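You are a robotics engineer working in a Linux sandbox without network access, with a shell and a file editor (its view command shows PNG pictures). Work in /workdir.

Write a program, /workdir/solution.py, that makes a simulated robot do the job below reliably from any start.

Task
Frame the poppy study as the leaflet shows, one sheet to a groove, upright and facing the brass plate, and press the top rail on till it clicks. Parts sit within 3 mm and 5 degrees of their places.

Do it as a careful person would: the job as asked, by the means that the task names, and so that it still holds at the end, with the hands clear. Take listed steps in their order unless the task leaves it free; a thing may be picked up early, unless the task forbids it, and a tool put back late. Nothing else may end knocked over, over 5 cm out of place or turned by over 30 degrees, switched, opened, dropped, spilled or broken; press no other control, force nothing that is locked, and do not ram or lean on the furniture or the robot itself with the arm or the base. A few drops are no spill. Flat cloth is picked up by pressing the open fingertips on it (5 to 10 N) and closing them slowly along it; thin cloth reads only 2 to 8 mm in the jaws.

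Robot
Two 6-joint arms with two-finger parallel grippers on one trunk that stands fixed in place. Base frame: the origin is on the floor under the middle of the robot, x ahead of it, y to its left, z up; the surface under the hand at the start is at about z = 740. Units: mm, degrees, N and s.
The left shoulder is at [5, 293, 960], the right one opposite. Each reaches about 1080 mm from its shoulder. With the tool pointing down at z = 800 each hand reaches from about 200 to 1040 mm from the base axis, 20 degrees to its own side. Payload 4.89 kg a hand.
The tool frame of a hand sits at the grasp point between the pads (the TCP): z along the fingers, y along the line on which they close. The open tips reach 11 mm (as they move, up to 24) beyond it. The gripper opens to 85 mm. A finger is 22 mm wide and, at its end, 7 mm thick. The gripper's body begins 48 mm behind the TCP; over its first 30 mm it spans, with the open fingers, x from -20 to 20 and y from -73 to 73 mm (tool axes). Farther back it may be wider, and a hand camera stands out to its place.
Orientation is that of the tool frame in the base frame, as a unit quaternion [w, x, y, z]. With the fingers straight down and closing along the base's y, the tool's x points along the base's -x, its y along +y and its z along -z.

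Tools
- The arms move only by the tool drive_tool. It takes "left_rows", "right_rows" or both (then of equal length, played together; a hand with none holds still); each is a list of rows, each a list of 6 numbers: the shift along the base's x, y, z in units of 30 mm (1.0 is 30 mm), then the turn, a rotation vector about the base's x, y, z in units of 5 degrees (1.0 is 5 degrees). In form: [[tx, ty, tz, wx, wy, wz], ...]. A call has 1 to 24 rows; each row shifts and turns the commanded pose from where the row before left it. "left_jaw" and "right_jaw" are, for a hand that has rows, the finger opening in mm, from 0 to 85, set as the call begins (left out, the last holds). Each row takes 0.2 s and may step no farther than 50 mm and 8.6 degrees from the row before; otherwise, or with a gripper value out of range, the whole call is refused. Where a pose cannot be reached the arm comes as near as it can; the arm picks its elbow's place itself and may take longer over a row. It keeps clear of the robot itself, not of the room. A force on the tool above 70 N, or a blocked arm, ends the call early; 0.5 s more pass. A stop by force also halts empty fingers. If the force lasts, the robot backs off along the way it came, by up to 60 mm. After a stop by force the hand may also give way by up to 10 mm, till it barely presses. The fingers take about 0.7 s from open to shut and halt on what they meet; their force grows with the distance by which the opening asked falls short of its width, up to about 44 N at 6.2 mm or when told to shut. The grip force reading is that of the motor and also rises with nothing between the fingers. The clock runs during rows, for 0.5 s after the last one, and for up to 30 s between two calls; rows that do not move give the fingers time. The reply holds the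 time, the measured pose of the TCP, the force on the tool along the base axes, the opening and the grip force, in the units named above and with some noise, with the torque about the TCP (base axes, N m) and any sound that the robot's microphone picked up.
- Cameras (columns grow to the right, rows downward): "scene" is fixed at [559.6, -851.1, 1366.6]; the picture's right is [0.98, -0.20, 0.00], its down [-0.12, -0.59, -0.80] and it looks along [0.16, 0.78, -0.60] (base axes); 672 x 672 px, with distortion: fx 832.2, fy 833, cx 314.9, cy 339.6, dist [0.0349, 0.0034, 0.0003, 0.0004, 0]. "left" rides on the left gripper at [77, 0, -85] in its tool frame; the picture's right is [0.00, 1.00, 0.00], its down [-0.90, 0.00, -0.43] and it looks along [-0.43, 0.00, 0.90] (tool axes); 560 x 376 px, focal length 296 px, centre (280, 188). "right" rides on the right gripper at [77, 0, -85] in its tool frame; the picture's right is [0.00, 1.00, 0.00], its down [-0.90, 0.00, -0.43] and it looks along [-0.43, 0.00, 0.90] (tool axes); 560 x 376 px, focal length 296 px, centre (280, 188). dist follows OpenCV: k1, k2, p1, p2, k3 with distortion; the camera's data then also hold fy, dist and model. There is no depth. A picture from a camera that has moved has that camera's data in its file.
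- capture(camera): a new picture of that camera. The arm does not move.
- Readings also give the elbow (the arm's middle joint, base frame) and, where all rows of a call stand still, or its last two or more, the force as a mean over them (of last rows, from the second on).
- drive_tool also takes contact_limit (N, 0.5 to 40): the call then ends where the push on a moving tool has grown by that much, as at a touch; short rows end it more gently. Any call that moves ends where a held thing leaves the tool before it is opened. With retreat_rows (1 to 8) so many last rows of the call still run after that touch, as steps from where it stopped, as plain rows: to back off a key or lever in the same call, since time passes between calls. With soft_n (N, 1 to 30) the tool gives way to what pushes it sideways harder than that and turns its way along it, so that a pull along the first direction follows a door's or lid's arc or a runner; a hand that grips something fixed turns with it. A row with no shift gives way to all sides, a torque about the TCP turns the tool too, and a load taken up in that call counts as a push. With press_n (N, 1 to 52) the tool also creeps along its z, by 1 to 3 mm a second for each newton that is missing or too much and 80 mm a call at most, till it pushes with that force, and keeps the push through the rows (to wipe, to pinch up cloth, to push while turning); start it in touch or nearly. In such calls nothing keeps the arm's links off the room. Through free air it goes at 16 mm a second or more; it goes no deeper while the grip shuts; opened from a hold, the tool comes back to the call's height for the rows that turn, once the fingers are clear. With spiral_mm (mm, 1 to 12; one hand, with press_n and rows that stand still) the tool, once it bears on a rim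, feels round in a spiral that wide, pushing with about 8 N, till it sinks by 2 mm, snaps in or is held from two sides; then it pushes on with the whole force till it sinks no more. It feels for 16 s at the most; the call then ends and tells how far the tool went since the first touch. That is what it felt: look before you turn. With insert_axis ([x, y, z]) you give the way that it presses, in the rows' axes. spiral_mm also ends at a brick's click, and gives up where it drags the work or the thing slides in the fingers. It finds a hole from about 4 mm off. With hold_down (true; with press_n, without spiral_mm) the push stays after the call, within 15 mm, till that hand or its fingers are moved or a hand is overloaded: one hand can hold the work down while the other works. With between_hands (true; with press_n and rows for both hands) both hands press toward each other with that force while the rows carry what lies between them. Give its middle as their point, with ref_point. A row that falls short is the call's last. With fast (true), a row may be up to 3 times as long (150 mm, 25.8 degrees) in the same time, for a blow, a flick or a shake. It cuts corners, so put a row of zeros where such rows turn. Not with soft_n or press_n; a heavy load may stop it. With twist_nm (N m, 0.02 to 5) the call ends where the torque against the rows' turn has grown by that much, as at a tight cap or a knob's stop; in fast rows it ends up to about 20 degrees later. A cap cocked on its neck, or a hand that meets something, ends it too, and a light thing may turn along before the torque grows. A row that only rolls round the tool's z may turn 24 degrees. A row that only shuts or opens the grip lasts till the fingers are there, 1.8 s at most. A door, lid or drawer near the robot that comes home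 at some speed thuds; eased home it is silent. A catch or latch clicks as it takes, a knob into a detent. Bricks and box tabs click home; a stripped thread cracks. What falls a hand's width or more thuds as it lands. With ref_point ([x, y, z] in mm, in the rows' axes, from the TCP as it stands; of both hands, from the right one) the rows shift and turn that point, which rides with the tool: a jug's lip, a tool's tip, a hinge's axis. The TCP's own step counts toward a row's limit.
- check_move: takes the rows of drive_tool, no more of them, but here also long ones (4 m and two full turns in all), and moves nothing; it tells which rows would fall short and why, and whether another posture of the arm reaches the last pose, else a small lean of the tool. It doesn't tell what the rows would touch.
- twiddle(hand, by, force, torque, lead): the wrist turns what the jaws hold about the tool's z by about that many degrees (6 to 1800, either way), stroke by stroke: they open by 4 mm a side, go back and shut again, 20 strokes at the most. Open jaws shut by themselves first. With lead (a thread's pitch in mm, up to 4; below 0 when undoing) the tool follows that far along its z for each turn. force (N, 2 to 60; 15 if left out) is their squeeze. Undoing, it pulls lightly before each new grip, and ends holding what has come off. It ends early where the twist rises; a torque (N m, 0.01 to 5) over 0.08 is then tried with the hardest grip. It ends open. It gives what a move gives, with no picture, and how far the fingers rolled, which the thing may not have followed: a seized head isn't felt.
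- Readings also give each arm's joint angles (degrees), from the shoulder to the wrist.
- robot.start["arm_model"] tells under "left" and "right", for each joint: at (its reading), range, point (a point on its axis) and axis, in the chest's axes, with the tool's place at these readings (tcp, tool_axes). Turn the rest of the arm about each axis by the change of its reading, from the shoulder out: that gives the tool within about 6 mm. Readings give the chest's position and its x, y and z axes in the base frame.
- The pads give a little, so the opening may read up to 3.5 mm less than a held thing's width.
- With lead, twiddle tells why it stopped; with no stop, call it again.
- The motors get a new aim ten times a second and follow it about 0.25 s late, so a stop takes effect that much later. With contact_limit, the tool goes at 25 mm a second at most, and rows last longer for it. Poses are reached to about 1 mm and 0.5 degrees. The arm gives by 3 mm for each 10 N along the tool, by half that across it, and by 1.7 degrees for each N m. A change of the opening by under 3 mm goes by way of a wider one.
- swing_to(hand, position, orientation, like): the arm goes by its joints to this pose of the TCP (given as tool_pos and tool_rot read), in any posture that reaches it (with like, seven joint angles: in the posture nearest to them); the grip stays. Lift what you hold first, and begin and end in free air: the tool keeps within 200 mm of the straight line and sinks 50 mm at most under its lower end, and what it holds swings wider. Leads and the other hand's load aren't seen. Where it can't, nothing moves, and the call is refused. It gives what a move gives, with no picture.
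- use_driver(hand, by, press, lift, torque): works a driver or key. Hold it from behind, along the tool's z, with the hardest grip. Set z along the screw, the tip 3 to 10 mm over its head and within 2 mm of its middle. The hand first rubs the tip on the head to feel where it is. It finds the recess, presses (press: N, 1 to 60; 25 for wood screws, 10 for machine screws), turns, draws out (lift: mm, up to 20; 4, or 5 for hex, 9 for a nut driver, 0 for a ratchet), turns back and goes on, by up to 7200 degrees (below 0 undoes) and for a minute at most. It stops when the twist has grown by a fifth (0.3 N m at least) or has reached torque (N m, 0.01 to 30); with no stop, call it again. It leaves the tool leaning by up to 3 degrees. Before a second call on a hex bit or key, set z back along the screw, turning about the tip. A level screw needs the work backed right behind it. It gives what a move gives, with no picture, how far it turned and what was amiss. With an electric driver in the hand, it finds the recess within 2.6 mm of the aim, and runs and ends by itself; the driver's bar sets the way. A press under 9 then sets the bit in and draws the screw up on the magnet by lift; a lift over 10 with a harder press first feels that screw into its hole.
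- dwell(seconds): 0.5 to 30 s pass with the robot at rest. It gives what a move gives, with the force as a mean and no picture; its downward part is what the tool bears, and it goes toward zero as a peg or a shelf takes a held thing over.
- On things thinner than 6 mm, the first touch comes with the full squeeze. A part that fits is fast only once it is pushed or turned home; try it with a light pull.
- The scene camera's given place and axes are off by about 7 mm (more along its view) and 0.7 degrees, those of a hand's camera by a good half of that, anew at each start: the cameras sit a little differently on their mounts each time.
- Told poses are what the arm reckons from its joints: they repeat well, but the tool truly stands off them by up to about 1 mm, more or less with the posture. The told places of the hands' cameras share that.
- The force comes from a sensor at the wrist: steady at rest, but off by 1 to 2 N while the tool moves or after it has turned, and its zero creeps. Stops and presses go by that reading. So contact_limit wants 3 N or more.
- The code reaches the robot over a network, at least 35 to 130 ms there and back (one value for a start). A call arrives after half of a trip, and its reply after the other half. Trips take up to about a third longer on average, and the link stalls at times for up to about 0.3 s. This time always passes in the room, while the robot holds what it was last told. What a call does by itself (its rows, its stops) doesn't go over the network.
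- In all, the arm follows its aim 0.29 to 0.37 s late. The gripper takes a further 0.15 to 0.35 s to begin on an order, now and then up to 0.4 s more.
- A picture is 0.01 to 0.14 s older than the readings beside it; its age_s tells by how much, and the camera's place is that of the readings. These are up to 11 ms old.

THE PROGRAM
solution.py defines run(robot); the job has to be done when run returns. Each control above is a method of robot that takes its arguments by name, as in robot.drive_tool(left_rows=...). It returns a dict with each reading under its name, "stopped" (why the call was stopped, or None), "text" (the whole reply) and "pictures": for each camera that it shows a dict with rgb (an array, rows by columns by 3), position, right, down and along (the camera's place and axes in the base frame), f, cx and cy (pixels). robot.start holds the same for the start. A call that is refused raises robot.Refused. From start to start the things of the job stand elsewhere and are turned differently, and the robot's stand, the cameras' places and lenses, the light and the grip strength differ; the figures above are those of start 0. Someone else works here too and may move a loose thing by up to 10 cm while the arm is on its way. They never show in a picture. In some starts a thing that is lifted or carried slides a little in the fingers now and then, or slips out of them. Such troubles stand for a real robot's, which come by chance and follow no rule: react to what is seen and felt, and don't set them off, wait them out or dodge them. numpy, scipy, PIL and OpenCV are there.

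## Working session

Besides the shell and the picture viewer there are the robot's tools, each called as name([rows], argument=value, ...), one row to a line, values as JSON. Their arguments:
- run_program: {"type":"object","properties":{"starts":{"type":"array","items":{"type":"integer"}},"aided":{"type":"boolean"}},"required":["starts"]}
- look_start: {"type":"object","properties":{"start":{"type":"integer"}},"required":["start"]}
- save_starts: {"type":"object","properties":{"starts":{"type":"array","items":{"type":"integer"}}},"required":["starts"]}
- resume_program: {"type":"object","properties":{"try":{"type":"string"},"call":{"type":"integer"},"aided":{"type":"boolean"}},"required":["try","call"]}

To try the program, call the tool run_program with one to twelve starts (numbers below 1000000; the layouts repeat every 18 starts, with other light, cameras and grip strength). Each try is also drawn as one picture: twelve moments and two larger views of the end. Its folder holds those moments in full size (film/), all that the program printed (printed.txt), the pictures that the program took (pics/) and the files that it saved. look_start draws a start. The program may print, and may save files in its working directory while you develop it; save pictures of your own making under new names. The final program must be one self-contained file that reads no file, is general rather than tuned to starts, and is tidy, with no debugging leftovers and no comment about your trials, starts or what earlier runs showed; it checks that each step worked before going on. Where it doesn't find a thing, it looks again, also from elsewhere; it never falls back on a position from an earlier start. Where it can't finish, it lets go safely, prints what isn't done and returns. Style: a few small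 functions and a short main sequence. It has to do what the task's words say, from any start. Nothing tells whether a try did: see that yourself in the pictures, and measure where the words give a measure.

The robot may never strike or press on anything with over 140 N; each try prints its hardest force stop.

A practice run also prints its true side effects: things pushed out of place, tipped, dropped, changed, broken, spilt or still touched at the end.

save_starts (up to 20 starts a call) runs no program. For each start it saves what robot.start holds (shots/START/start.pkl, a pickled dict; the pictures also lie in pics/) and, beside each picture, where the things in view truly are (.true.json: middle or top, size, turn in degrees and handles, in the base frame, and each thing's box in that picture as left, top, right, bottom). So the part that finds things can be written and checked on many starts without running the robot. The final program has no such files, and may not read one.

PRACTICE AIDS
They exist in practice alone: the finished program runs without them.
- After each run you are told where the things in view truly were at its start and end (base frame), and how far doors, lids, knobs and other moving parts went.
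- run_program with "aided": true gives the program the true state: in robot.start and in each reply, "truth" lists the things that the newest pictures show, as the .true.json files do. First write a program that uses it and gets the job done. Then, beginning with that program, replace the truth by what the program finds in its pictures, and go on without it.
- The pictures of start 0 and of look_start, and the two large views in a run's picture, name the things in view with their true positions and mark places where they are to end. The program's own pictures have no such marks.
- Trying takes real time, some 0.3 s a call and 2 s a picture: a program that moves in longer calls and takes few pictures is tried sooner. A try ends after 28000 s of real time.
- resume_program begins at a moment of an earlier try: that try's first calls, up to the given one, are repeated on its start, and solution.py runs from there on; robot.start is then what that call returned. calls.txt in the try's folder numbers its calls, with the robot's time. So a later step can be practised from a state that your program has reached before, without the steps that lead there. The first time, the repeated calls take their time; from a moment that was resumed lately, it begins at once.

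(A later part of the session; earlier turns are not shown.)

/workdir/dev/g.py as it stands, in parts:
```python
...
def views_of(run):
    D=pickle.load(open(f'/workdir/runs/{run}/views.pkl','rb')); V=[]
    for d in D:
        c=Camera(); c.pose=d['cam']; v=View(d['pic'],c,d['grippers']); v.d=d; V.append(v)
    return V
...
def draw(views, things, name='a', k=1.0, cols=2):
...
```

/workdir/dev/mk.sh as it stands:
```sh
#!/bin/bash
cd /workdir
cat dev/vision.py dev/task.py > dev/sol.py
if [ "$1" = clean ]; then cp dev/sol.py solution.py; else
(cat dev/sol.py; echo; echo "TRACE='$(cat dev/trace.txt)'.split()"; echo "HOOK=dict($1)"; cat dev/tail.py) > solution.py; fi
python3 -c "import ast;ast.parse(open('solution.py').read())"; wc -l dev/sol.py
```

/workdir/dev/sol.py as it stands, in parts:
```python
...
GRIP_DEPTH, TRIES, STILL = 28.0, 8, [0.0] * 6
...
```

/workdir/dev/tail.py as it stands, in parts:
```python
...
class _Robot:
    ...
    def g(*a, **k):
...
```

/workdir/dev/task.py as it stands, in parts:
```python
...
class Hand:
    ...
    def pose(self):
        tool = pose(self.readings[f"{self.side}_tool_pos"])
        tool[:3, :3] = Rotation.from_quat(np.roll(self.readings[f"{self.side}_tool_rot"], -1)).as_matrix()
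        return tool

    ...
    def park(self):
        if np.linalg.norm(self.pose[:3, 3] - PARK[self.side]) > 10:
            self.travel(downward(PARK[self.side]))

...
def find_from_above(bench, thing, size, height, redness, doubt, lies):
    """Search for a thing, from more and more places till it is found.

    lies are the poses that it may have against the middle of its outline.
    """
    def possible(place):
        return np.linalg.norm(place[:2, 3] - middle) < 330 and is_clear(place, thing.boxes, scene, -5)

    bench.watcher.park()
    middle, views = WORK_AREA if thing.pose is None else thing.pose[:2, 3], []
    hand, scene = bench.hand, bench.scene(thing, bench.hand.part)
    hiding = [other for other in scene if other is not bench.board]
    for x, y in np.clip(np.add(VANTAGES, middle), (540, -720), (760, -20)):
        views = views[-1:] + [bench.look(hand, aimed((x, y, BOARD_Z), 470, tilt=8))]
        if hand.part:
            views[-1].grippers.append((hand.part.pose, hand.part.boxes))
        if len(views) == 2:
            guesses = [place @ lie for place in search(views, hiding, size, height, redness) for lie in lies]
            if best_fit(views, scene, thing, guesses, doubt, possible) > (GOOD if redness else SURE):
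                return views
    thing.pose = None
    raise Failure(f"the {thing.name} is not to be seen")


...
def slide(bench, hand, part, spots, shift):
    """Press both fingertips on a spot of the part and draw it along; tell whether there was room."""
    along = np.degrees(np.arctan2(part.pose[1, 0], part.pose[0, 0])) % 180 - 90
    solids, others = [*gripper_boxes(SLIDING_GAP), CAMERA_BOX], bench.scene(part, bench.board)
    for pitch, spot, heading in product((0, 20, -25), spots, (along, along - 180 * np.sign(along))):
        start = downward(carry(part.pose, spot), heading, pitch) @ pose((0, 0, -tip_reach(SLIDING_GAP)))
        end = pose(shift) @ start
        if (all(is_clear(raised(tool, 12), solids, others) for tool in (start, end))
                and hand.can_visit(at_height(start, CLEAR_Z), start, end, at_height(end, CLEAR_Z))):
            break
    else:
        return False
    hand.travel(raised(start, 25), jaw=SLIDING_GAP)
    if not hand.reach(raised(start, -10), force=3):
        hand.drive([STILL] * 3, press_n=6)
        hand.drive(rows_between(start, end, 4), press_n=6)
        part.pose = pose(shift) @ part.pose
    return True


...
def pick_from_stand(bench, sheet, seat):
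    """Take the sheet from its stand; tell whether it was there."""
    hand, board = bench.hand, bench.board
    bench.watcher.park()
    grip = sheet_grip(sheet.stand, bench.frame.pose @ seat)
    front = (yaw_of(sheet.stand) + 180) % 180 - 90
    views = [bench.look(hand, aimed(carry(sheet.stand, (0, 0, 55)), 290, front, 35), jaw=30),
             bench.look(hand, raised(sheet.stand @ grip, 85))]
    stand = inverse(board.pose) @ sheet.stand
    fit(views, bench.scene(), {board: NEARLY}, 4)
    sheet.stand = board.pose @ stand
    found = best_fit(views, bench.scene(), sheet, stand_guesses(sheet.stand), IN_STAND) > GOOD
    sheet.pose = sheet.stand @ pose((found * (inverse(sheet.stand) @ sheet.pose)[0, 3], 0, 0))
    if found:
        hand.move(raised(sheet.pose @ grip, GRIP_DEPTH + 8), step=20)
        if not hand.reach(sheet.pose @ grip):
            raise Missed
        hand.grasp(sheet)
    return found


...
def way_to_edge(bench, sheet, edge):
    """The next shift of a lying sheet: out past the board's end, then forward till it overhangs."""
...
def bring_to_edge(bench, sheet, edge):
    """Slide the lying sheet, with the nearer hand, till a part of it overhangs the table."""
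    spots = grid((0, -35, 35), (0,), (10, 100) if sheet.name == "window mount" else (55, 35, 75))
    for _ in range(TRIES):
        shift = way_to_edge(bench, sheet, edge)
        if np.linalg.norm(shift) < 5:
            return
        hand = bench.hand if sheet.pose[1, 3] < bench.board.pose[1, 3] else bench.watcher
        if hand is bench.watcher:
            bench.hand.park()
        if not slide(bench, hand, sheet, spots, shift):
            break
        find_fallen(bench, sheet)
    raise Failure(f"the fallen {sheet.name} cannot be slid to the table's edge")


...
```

View /workdir/v/a.png

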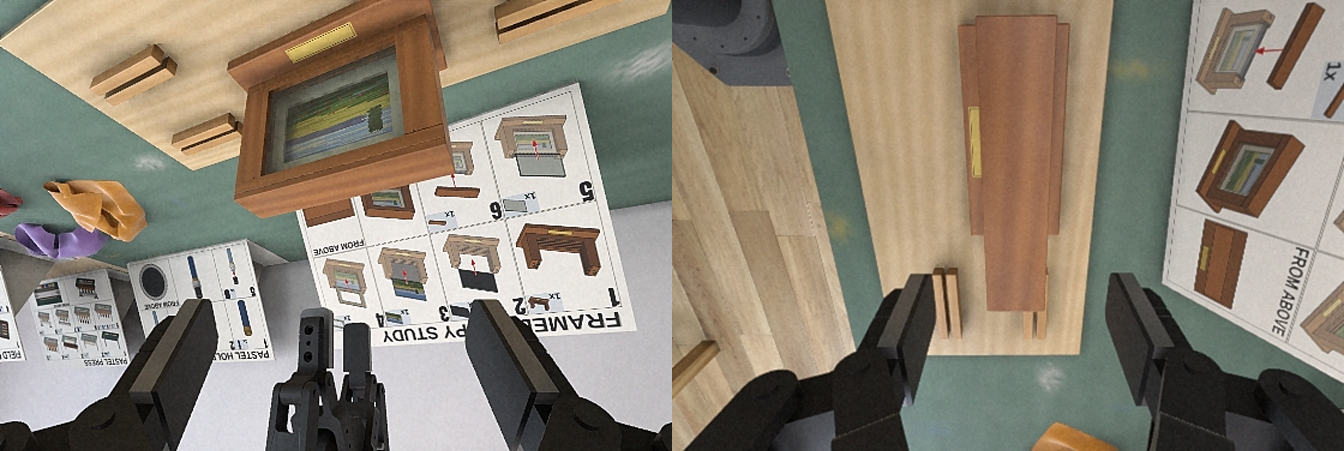

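```bash
cd /workdir && python3 - <<'EOF'
s=open('dev/task.py').read()
s=s.replace('''    for _ in range(TRIES):
        shift = way_to_edge(bench, sheet, edge)
        if np.linalg.norm(shift) < 5:
''','''    for _ in range(2 * TRIES):
        shift = way_to_edge(bench, sheet, edge)
        if np.linalg.norm(shift) < 7:
''')
open('dev/task.py','w').write(s)
EOF
dev/mk.sh "window=1,glass=-1,backing=-1,railmiss=1"
```

```text
996 dev/sol.py
```

run_program(starts=[37,38,41], aided=true)

```text
start 37: the program ran to its end; ended at 65 s after 40 calls; force stops 0; side effects: none; picture: runs/025_start37/film.png
truly, at the start (base frame, mm): box frame middle [724.0, -197.0, 822.0], turned -85.0 degrees; glass pane middle [620.0, -1.0, 803.0], turned -85.0 degrees; window mount middle [772.0, -398.0, 803.0], turned -85.0 degrees; poppy study middle [659.0, -409.0, 803.0], turned -85.0 degrees; backing board middle [730.0, 10.0, 803.0], turned -85.0 degrees; top rail middle [541.0, -205.0, 755.0], turned 92.0 degrees; framing board middle [684.0, -200.0, 753.0], turned -85.0 degrees
truly, at the end (base frame, mm): box frame middle [724.0, -197.0, 822.0], turned -85.0 degrees; glass pane middle [614.0, -1.0, 803.0], turned -85.0 degrees; window mount middle [772.0, -398.0, 803.0], turned -85.0 degrees; poppy study middle [659.0, -409.0, 803.0], turned -85.0 degrees; backing board middle [676.0, 4.0, 768.0], turned -85.0 degrees; top rail middle [541.0, -205.0, 755.0], turned 92.0 degrees; framing board middle [684.0, -200.0, 753.0], turned -85.0 degrees; frame leaflet middle [997.0, -252.0, 873.0], turned -89.0 degrees; yellow painting shirt middle [672.0, 435.0, 764.0], its own corners (two of the hem, then the upper outer ends) [[647.0, 462.0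, 741.0], [634.0, 414.0, 742.0], [696.0, 344.0, 741.0], [577.0, 513.0, 743.0]], the middle of its top edge [674.0, 476.0, 741.0], 25% lying open
Stopped: the right hand cannot get to [ 761.  -20. 1120.]. Not fitted: backing board, poppy study, window mount, glass pane, top rail.

start 38: the program ran to its end; ended at 75 s after 64 calls; force stops 0; side effects: none; picture: runs/025_start38/film.png
truly, at the start (base frame, mm): box frame middle [767.0, -309.0, 822.0], turned -91.0 degrees; glass pane middle [686.0, -103.0, 803.0], turned -91.0 degrees; window mount middle [793.0, -514.0, 803.0], turned -91.0 degrees; poppy study middle [679.0, -513.0, 803.0], turned -91.0 degrees; backing board middle [796.0, -104.0, 803.0], turned -91.0 degrees; top rail middle [624.0, -83.0, 757.0], turned 79.0 degrees; framing board middle [727.0, -308.0, 753.0], turned -91.0 degrees
truly, at the end (base frame, mm): box frame middle [767.0, -309.0, 822.0], turned -91.0 degrees; glass pane middle [680.0, -103.0, 803.0], turned -91.0 degrees; window mount middle [793.0, -514.0, 803.0], turned -91.0 degrees; poppy study middle [679.0, -513.0, 803.0], turned -91.0 degrees; backing board middle [742.0, -102.0, 768.0], turned -91.0 degrees; top rail middle [624.0, -83.0, 757.0], turned 79.0 degrees; framing board middle [727.0, -308.0, 753.0], turned -91.0 degrees; yellow painting shirt middle [721.0, 335.0, 764.0], its own corners (two of the hem, then the upper outer ends) [[697.0, 362.0, 741.0], [684.0, 315.0, 742.0], [746.0, 244.0, 741.0], [626.0, 413.0, 743.0]], the middle of its top edge [724.0, 376.0, 741.0], 25% lying open
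Stopped: the fallen backing board cannot be slid to the table's edge. Not fitted: backing board, poppy study, window mount, glass pane, top rail.

start 41: the program ran to its end; ended at 67 s after 40 calls; force stops 0; side effects: none; picture: runs/025_start41/film.png
truly, at the start (base frame, mm): box frame middle [704.0, -253.0, 822.0], turned 165.0 degrees; glass pane middle [647.0, -3.0, 803.0], turned -91.0 degrees; window mount middle [750.0, -415.0, 803.0], turned -91.0 degrees; poppy study middle [637.0, -413.0, 803.0], turned -91.0 degrees; backing board middle [757.0, -5.0, 803.0], turned -91.0 degrees; top rail middle [607.0, -45.0, 757.0], turned 88.0 degrees
truly, at the end (base frame, mm): box frame middle [704.0, -253.0, 822.0], turned 165.0 degrees; glass pane middle [642.0, -3.0, 803.0], turned -91.0 degrees; window mount middle [751.0, -415.0, 803.0], turned -91.0 degrees; poppy study middle [637.0, -413.0, 803.0], turned -91.0 degrees; backing board middle [702.0, -5.0, 768.0], turned -91.0 degrees; top rail middle [607.0, -45.0, 757.0], turned 88.0 degrees; framing board middle [687.0, -209.0, 753.0], turned -91.0 degrees; frame leaflet middle [983.0, -293.0, 873.0], turned -87.0 degrees; yellow painting shirt middle [671.0, 435.0, 764.0], its own corners (two of the hem, then the upper outer ends) [[647.0, 462.0, 741.0], [634.0, 414.0, 742.0], [696.0, 344.0, 741.0], [576.0, 513.0, 743.0]], the middle of its top edge [674.0, 476.0, 741.0], 25% lying open
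Stopped: the right hand cannot get to [ 761.  -20. 1120.]. Not fitted: backing board, poppy study, window mount, glass pane, top rail.
```

```bash
cd /workdir && n=$(grep -n "HOOK topple" runs/025_start38/log.txt | head -1 | cut -d: -f1); tail -n +$n runs/025_start38/log.txt | grep "best_fit\|press_n\|check\|\* \|!!\|==" | cut -c1-200 | tail -32;  grep "best_fit" runs/025_start37/log.txt | tail -3; python3 - <<'EOF'
exec(open('/workdir/dev/g.py').read())
V=views_of('025_start38'); W=views_of('025_start37')
draw([V[-3],V[-4],W[-1],W[-2]],[])
EOF
```

```text
       * backing board ([795.0, -105.0, 827.0], -91.0, 0, [772.0, 882.0])
       * backing board ([780.0, -104.0, 825.0], -91.0, 8, [770.0, 880.0])
       * glass pane ([680.0, -103.0, 803.0], -91.0, 7, [748.0, 858.0])
       * backing board ([742.0, -102.0, 768.0], -91.0, 90, [766.0, 770.0])
 == pick_from_stand backing board
  best_fit [10, 11] 9 0.41 backing board mid[ 786.02 -103.6   801.13] yaw -90.70 tilt[9.07 0.21]
 == pick_fallen backing board
  best_fit [12, 13] 36 1.00 backing board mid[ 740.81 -102.93  767.75] x[-0.01 -1.   -0.  ] top[-1.    0.01 -0.04]
  == find_table_edge backing board
   best_fit [14, 15] 24 1.00 table's edge mid[ 546.56 -306.8   740.  ] yaw -89.93 tilt[-0. -0.]
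  == slide backing board
   check left hand would fall short: row 3, 4, 5, 6 (row 3: joint 6 at its end (1 is at the shoulder); short by 82.0 mm and 30.0 degrees; another posture of th
   check left hand would fall short: row 3, 4, 5, 6 (row 3: joint 6 at its end (1 is at the shoulder); short by 83.0 mm and 30.0 degrees; another posture of th
   check left hand would fall short: row 3, 4, 5, 6 (row 3: joint 6 at its end (1 is at the shoulder); short by 74.0 mm and 28.0 degrees; another posture of th
   check left hand would fall short: row 3, 4, 5, 6 (row 3: joint 6 at its end (1 is at the shoulder); short by 75.0 mm and 28.0 degrees; another posture of th
   check left hand would fall short: row 2, 3 (row 2: joint 3 at its end (1 is at the shoulder); short by 62.0 mm and 3.0 degrees; another posture of the arm r
   check left hand would fall short: row 2, 3, 4 (row 2: joint 3 at its end (1 is at the shoulder); short by 78.0 mm and 4.0 degrees; another posture of the ar
   check left hand would fall short: row 4, 5, 6, 7 (row 4: joint 6 at its end (1 is at the shoulder); short by 84.0 mm and 30.0 degrees; another posture of th
   check left hand would fall short: row 2, 3 (row 2: joint 3 at its end (1 is at the shoulder); short by 46.0 mm and 2.0 degrees; another posture of the arm r
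   check left hand would fall short: row 2, 3 (row 2: joint 3 at its end (1 is at the shoulder); short by 43.0 mm and 2.0 degrees; another posture of the arm r
   check left hand would fall short: row 2, 3 (row 2: joint 3 at its end (1 is at the shoulder); short by 60.0 mm and 3.0 degrees; another posture of the arm r
   check left hand would fall short: row 4, 5, 6, 7 (row 4: joint 6 at its end (1 is at the shoulder); short by 74.0 mm and 28.0 degrees; another posture of th
   check left hand would fall short: row 2, 3 (row 2: joint 3 at its end (1 is at the shoulder); short by 25.0 mm and 1.0 degrees; another posture of the arm r
   check left hand would fall short: row 4, 5, 6, 7 (row 4: joint 3 at its end (1 is at the shoulder); short by 96.0 mm and 33.0 degrees; another posture of th
   check left hand would fall short: row 4, 5, 6, 7 (row 4: joint 3 at its end (1 is at the shoulder); short by 110.0 mm and 38.0 degrees; no clear posture rea
   check left hand would fall short: row 4, 5, 6, 7 (row 4: joint 6 at its end (1 is at the shoulder); short by 84.0 mm and 31.0 degrees; another posture of th
   check left hand would fall short: row 4, 5, 6, 7 (row 4: joint 3, 6 at its end (1 is at the shoulder); short by 77.0 mm and 29.0 degrees; another posture of
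   check left hand would fall short: row 4, 5, 6, 7 (row 4: joint 3 at its end (1 is at the shoulder); short by 92.0 mm and 33.0 degrees; no clear posture reac
   check left hand would fall short: row 4, 5, 6, 7 (row 4: joint 6 at its end (1 is at the shoulder); short by 75.0 mm and 29.0 degrees; another posture of th
  !! pick_fallen Failure("the fallen backing board cannot be slid to the table's edge")
 !! frame_sheet Failure("the fallen backing board cannot be slid to the table's edge")
  best_fit [4, 5] 9 0.99 sheet mid[ 772.64 -399.41  802.45] yaw -84.65 tilt[-3.93 -0.03]
  best_fit [8, 9] 9 1.00 backing board mid[730.13   8.59 803.13] yaw -84.65 tilt[ 0.12 -0.  ]
  best_fit [10, 11] 9 0.45 backing board mid[718.26   7.04 801.16] yaw -84.79 tilt[11.22 -0.02]
```

View /workdir/v/a.png

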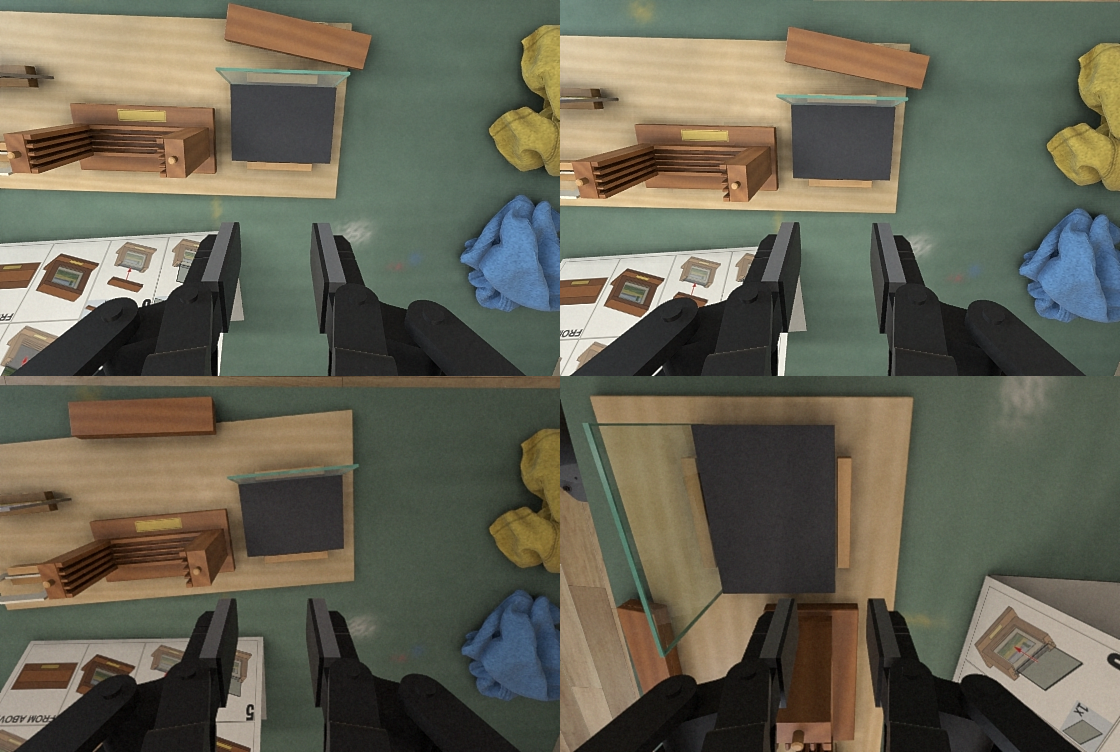

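```bash
cd /workdir && python3 - <<'EOF'
s=open('dev/task.py').read()
s=s.replace("(760, -20))","(760, -80))")
s=s.replace('''        hand = bench.hand if sheet.pose[1, 3] < bench.board.pose[1, 3] else bench.watcher
        if hand is bench.watcher:
            bench.hand.park()
        if not slide(bench, hand, sheet, spots, shift):
            break
''','''        if not any(slide(bench, hand, sheet, spots, shift * share)
                   for share in (1, 0.5) for hand in (bench.hand, bench.watcher)):
            break
''')
s=s.replace('"""Slide the lying sheet, with the nearer hand, till a part of it overhangs the table."""','"""Slide the lying sheet, with either hand, till a part of it overhangs the table."""')
s=s.replace('''    along = np.degrees(np.arctan2(part.pose[1, 0], part.pose[0, 0])) % 180 - 90
''','''    (bench.watcher if hand is bench.hand else bench.hand).park()
    along = np.degrees(np.arctan2(part.pose[1, 0], part.pose[0, 0])) % 180 - 90
''')
s=s.replace("290, front, 35), jaw=30)","290, front, 35), jaw=38)")
open('dev/task.py','w').write(s)
EOF
dev/mk.sh "window=1,glass=-1,backing=-1,railmiss=1"
```

```text
995 dev/sol.py
```

run_program(starts=[37,38,41], aided=true)

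```text
start 37: the program ran to its end; ended at 428 s after 277 calls; force stops 0; side effects: none; picture: runs/026_start37/film.png
truly, at the start (base frame, mm): box frame middle [724.0, -197.0, 822.0], turned -85.0 degrees; glass pane middle [620.0, -1.0, 803.0], turned -85.0 degrees; window mount middle [772.0, -398.0, 803.0], turned -85.0 degrees; poppy study middle [659.0, -409.0, 803.0], turned -85.0 degrees; backing board middle [730.0, 10.0, 803.0], turned -85.0 degrees; top rail middle [541.0, -205.0, 755.0], turned 92.0 degrees; framing board middle [684.0, -200.0, 753.0], turned -85.0 degrees
truly, at the end (base frame, mm): box frame middle [724.0, -197.0, 822.0], turned -85.0 degrees; glass pane middle [615.0, -1.0, 803.0], turned -85.0 degrees; window mount middle [773.0, -398.0, 803.0], turned -85.0 degrees; poppy study middle [659.0, -409.0, 803.0], turned -85.0 degrees; backing board middle [668.0, 105.0, 757.0], turned -85.0 degrees; top rail middle [541.0, -205.0, 755.0], turned 92.0 degrees; framing board middle [684.0, -200.0, 753.0], turned -85.0 degrees; frame leaflet middle [997.0, -252.0, 873.0], turned -89.0 degrees; yellow painting shirt middle [672.0, 435.0, 764.0], its own corners (two of the hem, then the upper outer ends) [[647.0, 462.0, 741.0], [634.0, 414.0, 742.0], [696.0, 344.0, 741.0], [577.0, 513.0, 743.0]], the middle of its top edge [674.0, 476.0, 741.0], 25% lying open
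Stopped: the fallen backing board cannot be slid to the table's edge. Not fitted: backing board, poppy study, window mount, glass pane, top rail.

start 38: the program ran to its end; ended at 601 s after 347 calls; force stops 0; side effects: none; picture: runs/026_start38/film.png
truly, at the start (base frame, mm): box frame middle [767.0, -309.0, 822.0], turned -91.0 degrees; glass pane middle [686.0, -103.0, 803.0], turned -91.0 degrees; window mount middle [793.0, -514.0, 803.0], turned -91.0 degrees; poppy study middle [679.0, -513.0, 803.0], turned -91.0 degrees; backing board middle [796.0, -104.0, 803.0], turned -91.0 degrees; top rail middle [624.0, -83.0, 757.0], turned 79.0 degrees; framing board middle [727.0, -308.0, 753.0], turned -91.0 degrees
truly, at the end (base frame, mm): box frame middle [768.0, -309.0, 822.0], turned -91.0 degrees; glass pane middle [680.0, -103.0, 803.0], turned -91.0 degrees; window mount middle [862.0, -651.0, 747.0], turned -89.0 degrees; poppy study middle [772.0, -310.0, 830.0], turned -91.0 degrees; backing board middle [781.0, -309.0, 830.0], turned -91.0 degrees; top rail middle [634.0, -83.0, 757.0], turned 74.0 degrees; orange duster middle [899.0, -839.0, 755.0], its own corners [[918.0, -813.0, 741.0], [929.0, -897.0, 741.0], [859.0, -790.0, 741.0], [843.0, -728.0, 741.0]], 35% lying open; red duster middle [719.0, -1003.0, 754.0], its own corners [[802.0, -942.0, 741.0], [799.0, -1056.0, 741.0], [728.0, -1117.0, 741.0], [598.0, -973.0, 741.0]], 42% lying open; yellow painting shirt middle [721.0, 335.0, 764.0], its own corners (two of the hem, then the upper outer ends) [[697.0, 362.0, 741.0], [684.0, 315.0, 742.0], [746.0, 244.0, 741.0], [626.0, 413.0, 743.0]], the middle of its top edge [724.0, 376.0, 741.0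], 25% lying open
Stopped: the fallen window mount cannot be slid to the table's edge. Not fitted: window mount, glass pane, top rail.

start 41: the program ran to its end; ended at 583 s after 349 calls; force stops 0; side effects: none; picture: runs/026_start41/film.png
truly, at the start (base frame, mm): box frame middle [704.0, -253.0, 822.0], turned 165.0 degrees; glass pane middle [647.0, -3.0, 803.0], turned -91.0 degrees; window mount middle [750.0, -415.0, 803.0], turned -91.0 degrees; poppy study middle [637.0, -413.0, 803.0], turned -91.0 degrees; backing board middle [757.0, -5.0, 803.0], turned -91.0 degrees; top rail middle [607.0, -45.0, 757.0], turned 88.0 degrees
truly, at the end (base frame, mm): box frame middle [704.0, -254.0, 822.0], turned 165.0 degrees; window mount middle [820.0, -551.0, 747.0], turned -90.0 degrees; poppy study middle [702.0, -258.0, 830.0], turned 165.0 degrees; backing board middle [700.0, -267.0, 830.0], turned 166.0 degrees; orange duster middle [849.0, -739.0, 755.0], its own corners [[868.0, -713.0, 741.0], [879.0, -797.0, 741.0], [808.0, -690.0, 741.0], [793.0, -628.0, 741.0]], 35% lying open; red duster middle [669.0, -903.0, 754.0], its own corners [[752.0, -842.0, 741.0], [749.0, -956.0, 741.0], [678.0, -1017.0, 741.0], [548.0, -873.0, 741.0]], 42% lying open; frame leaflet middle [983.0, -293.0, 873.0], turned -87.0 degrees
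Stopped: the fallen window mount cannot be slid to the table's edge. Not fitted: window mount, glass pane, top rail.
```

```bash
cd /workdir && f() { n=$(grep -n "HOOK topple $2" runs/$1/log.txt | head -1 | cut -d: -f1); tail -n +$n runs/$1/log.txt | grep "best_fit\|press_n\|STOP\|\* $2\|!!" | cut -c1-150 | head -$3; echo -----; }; f 026_start37 backing 26; f 026_start41 window 24; f 026_start38 window 36
```

```text
       * backing board ([730.0, 10.0, 827.0], -85.0, 0, [772.0, 882.0])
       * backing board ([716.0, 9.0, 825.0], -85.0, 8, [770.0, 880.0])
       * backing board ([675.0, 5.0, 768.0], -85.0, 90, [766.0, 770.0])
  best_fit [10, 11] 9 0.38 backing board mid[720.53   8.54 801.24] yaw -84.49 tilt[8.9  0.19]
  best_fit [12, 13] 36 0.91 backing board mid[675.48   4.4  768.89] x[ 0.09 -1.    0.02] top[-1.   -0.09 -0.01]
   best_fit [14, 15] 24 0.92 table's edge mid[ 436.69 -224.16  740.  ] yaw -89.80 tilt[-0. -0.]
   #67 83.3 l [676.0, 4.3, 792.2] -174.8 F [-0.8, -0.3, 1.4] gap 40.3 0.6 {'contact_limit': 3} STOP  the force on the tool changed by as much as  
   #68 84.6 l [676.1, 4.3, 792.1] -174.4 F [-0.6, 0.1, 5.6] gap 40.7 1.0 {'press_n': 6}  
   #69 90.1 l [666.3, 100.4, 787.0] -174.5 F [-0.3, -0.8, 1.2] gap 40.3 0.3 {'press_n': 6}  
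         * backing board ([669.0, 87.0, 760.0], -85.0, 90, [740.0, 780.0])
   #70 95.4 l [656.9, 192.4, 767.2] -174.6 F [-0.4, -1.0, 2.6] gap 40.3 0.5 {'press_n': 6}  
         * backing board ([668.0, 100.0, 758.0], -85.0, 90, [740.0, 776.0])
  best_fit [16, 17] 36 0.82 backing board mid[668.66  93.62 760.38] x[ 0.1  -0.99  0.14] top[-0.99 -0.1   0.01]
   #82 115.2 r [664.9, 128.6, 781.7] 6.1 F [-0.6, -0.6, 1.1] gap 40.0 0.2 {'contact_limit': 3} STOP  the force on the tool changed by as much as  
   #83 116.5 r [664.9, 128.8, 781.5] 6.1 F [-1.9, -0.9, 7.3] gap 40.3 1.0 {'press_n': 6}  
   #84 122.0 r [655.9, 221.8, 762.4] 6.0 F [-0.8, -4.2, 5.4] gap 40.3 1.3 {'press_n': 6}  
         * backing board ([668.0, 103.0, 758.0], -85.0, 90, [740.0, 775.0])
   #85 122.9 r [655.5, 224.7, 762.5] 6.0 F [0.1, -5.3, 7.4] gap 40.7 2.3 {'press_n': 6}  
  best_fit [18, 19] 36 0.90 backing board mid[668.25 101.51 757.02] x[ 0.09 -0.98  0.19] top[-1.  -0.1 -0. ]
   #96 136.8 r [665.2, 135.7, 780.4] 5.2 F [0.0, 0.2, 1.0] gap 40.0 0.4 {'contact_limit': 3} STOP  the force on the tool changed by as much as  
   #97 138.1 r [665.0, 135.9, 780.2] 5.7 F [-2.0, -0.1, 7.5] gap 40.3 1.0 {'press_n': 6}  
   #98 143.4 r [656.3, 222.5, 762.5] 5.7 F [-0.1, -3.1, 5.2] gap 40.3 0.5 {'press_n': 6}  
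  best_fit [20, 21] 36 0.92 backing board mid[668.06 101.44 757.71] x[ 0.09 -0.98  0.2 ] top[-1.  -0.1 -0. ]
   #109 157.3 r [665.1, 135.7, 780.4] 5.4 F [-0.1, -0.2, 1.5] gap 40.0 0.8 {'contact_limit': 3} STOP  the force on the tool changed by as much as  
   #110 158.6 r [665.0, 135.8, 780.2] 5.4 F [-1.3, -0.1, 5.9] gap 40.3 0.7 {'press_n': 6}  
   #111 163.9 r [656.4, 222.5, 762.6] 5.3 F [0.5, -3.7, 5.6] gap 40.3 1.0 {'press_n': 6}  
-----
       * window mount ([747.0, -415.0, 827.0], -91.0, 0, [772.0, 882.0])
       * window mount ([762.0, -416.0, 825.0], -91.0, 8, [771.0, 880.0])
       * window mount ([818.0, -417.0, 749.0], -92.0, 97, [740.0, 757.0])
  best_fit [36, 37] 9 0.46 window mount mid[ 747.47 -396.79  801.9 ] yaw -91.40 tilt[0.09 0.05]
  best_fit [38, 39] 36 1.00 window mount mid[ 818.88 -416.38  749.1 ] x[-0.04 -1.    0.  ] top[-0.99  0.04  0.14]
   best_fit [40, 41] 24 1.00 table's edge mid[ 497.5  -203.37  740.  ] yaw -89.95 tilt[-0.  0.]
   #174 286.9 r [773.9, -414.1, 773.5] -2.5 F [-0.3, 0.5, 0.7] gap 40.5 0.0 {'contact_limit': 3} STOP  the force on the tool changed by as much as  
         * window mount ([818.0, -417.0, 749.0], -92.0, 90, [748.0, 751.0])
   #175 288.2 r [774.0, -414.1, 773.2] -2.5 F [-1.8, 0.4, 7.7] gap 40.9 0.5 {'press_n': 6}  
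   #176 293.7 r [772.0, -506.8, 773.4] -2.4 F [1.7, 3.3, 5.6] gap 40.1 1.1 {'press_n': 6}  
         * window mount ([819.0, -476.0, 749.0], -91.0, 90, [748.0, 751.0])
   #177 299.2 r [769.3, -601.0, 765.5] -2.4 F [0.1, 1.3, 1.4] gap 39.5 0.6 {'press_n': 6}  
         * window mount ([818.0, -503.0, 751.0], -91.0, 90, [740.0, 761.0])
        * window mount ([818.0, -503.0, 747.0], -91.0, 94, [740.0, 755.0])
  best_fit [42, 43] 36 1.00 window mount mid[ 817.4  -502.24  749.34] x[-0.01 -1.   -0.02] top[-1.    0.01  0.07]
   #186 312.2 r [772.9, -501.8, 773.7] -0.5 F [0.2, -0.2, 1.8] gap 39.5 0.0 {'contact_limit': 3} STOP  the force on the tool changed by as much as  
         * window mount ([818.0, -503.0, 749.0], -90.0, 90, [748.0, 751.0])
   #187 313.5 r [773.0, -501.8, 773.6] -0.3 F [-0.9, -0.2, 6.0] gap 39.5 0.2 {'press_n': 6}  
   #188 319.1 r [770.8, -595.1, 768.5] -0.3 F [0.4, 1.9, 3.7] gap 40.1 1.1 {'press_n': 6}  
         * window mount ([818.0, -533.0, 748.0], -90.0, 90, [740.0, 755.0])
   #189 320.2 r [770.5, -602.4, 767.7] -0.3 F [0.5, 2.7, 4.7] gap 40.5 1.2 {'press_n': 6}  
        * window mount ([818.0, -533.0, 747.0], -90.0, 93, [740.0, 754.0])
  best_fit [44, 45] 36 1.00 window mount mid[ 818.05 -532.43  747.67] x[-0.   -1.   -0.04] top[-1.    0.    0.04]
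   #198 332.8 r [773.7, -532.3, 773.5] -0.2 F [-0.7, 0.2, 1.7] gap 39.5 0.7 {'contact_limit': 3} STOP  the force on the tool changed by as much as  
-----
       * window mount ([789.0, -514.0, 827.0], -91.0, 0, [772.0, 882.0])
       * window mount ([803.0, -514.0, 821.0], -91.0, 8, [766.0, 875.0])
       * window mount ([860.0, -515.0, 749.0], -90.0, 97, [740.0, 757.0])
  best_fit [38, 39] 9 0.40 window mount mid[ 788.48 -497.09  802.82] yaw -90.74 tilt[ 0.2  -0.13]
  best_fit [40, 41] 36 1.00 window mount mid[ 859.51 -515.87  748.64] x[-0. -1.  0.] top[-0.99  0.    0.14]
   best_fit [42, 43] 24 1.00 table's edge mid[ 546.32 -305.97  740.  ] yaw -89.97 tilt[-0. -0.]
   #172 309.5 r [814.7, -515.5, 772.7] -0.1 F [0.0, 0.3, 1.0] gap 40.2 0.0 {'contact_limit': 3} STOP  the force on the tool changed by as much as  
         * window mount ([860.0, -515.0, 749.0], -90.0, 90, [748.0, 751.0])
   #173 310.9 r [814.7, -515.5, 772.5] -0.1 F [-1.1, 0.6, 5.5] gap 40.2 0.1 {'press_n': 6}  
         * window mount ([860.0, -515.0, 750.0], -90.0, 90, [748.0, 751.0])
   #174 316.4 r [812.6, -608.8, 772.7] -0.1 F [-0.5, 3.2, 6.2] gap 40.6 1.5 {'press_n': 6}  
         * window mount ([860.0, -576.0, 749.0], -90.0, 90, [748.0, 751.0])
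   #175 321.9 r [810.0, -703.3, 762.8] -0.1 F [0.1, 0.1, 0.2] gap 40.2 0.1 {'press_n': 6}  
         * window mount ([859.0, -601.0, 749.0], -90.0, 92, [740.0, 758.0])
        * window mount ([859.0, -601.0, 747.0], -90.0, 94, [740.0, 755.0])
  best_fit [44, 45] 36 1.00 window mount mid[ 858.54 -601.46  747.67] x[ 0.   -1.   -0.04] top[-1.   -0.01  0.06]
   #184 334.6 r [813.8, -602.2, 772.8] 0.3 F [0.2, -0.1, 1.4] gap 40.2 0.0 {'contact_limit': 3} STOP  the force on the tool changed by as much as  
         * window mount ([859.0, -601.0, 749.0], -90.0, 90, [748.0, 751.0])
   #185 335.9 r [813.8, -602.3, 772.7] 0.3 F [-1.6, 0.1, 6.5] gap 40.2 0.6 {'press_n': 6}  
   #186 341.4 r [811.1, -697.6, 767.3] 0.2 F [0.2, 2.3, 4.3] gap 40.6 1.8 {'press_n': 6}  
         * window mount ([859.0, -630.0, 748.0], -90.0, 90, [740.0, 756.0])
   #187 342.6 r [811.1, -705.4, 766.4] 0.3 F [0.4, 2.5, 4.3] gap 40.6 1.4 {'press_n': 6}  
        * window mount ([859.0, -630.0, 747.0], -89.0, 93, [740.0, 754.0])
  best_fit [46, 47] 36 1.00 window mount mid[ 857.53 -631.09  747.59] x[ 0.01 -1.   -0.05] top[-1.   -0.01  0.04]
   #196 354.9 r [813.1, -630.7, 772.9] 0.9 F [-0.2, -0.2, 1.7] gap 40.2 0.1 {'contact_limit': 3} STOP  the force on the tool changed by as much as  
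         * window mount ([859.0, -630.0, 749.0], -90.0, 90, [747.0, 751.0])
   #197 356.2 r [813.2, -630.8, 772.7] 0.9 F [-0.7, -0.4, 5.8] gap 40.2 0.9 {'press_n': 6}  
   #198 360.8 r [810.7, -703.8, 767.0] 1.0 F [0.9, 1.6, 3.7] gap 40.6 1.6 {'press_n': 6}  
         * window mount ([859.0, -633.0, 748.0], -90.0, 90, [740.0, 755.0])
        * window mount ([859.0, -633.0, 747.0], -90.0, 92, [740.0, 754.0])
  best_fit [48, 49] 36 1.00 window mount mid[ 857.86 -634.16  747.11] x[ 0.01 -1.   -0.05] top[-1.   -0.01  0.04]
   #207 373.2 r [813.0, -635.0, 772.6] 0.5 F [0.0, -0.2, 1.1] gap 40.2 0.1 {'contact_limit': 3} STOP  the force on the tool changed by as much as  
         * window mount ([859.0, -633.0, 748.0], -90.0, 90, [740.0, 755.0])
   #208 374.6 r [813.1, -635.2, 772.2] 0.3 F [-1.3, -0.1, 6.8] gap 40.2 0.8 {'press_n': 6}  
   #209 378.9 r [811.3, -705.8, 766.7] 0.5 F [0.6, 2.9, 4.7] gap 40.6 2.0 {'press_n': 6}  
         * window mount ([859.0, -635.0, 748.0], -89.0, 90, [740.0, 755.0])
-----
```

```bash
cd /workdir && dev/mk.sh
```

```text
995 dev/sol.py
```

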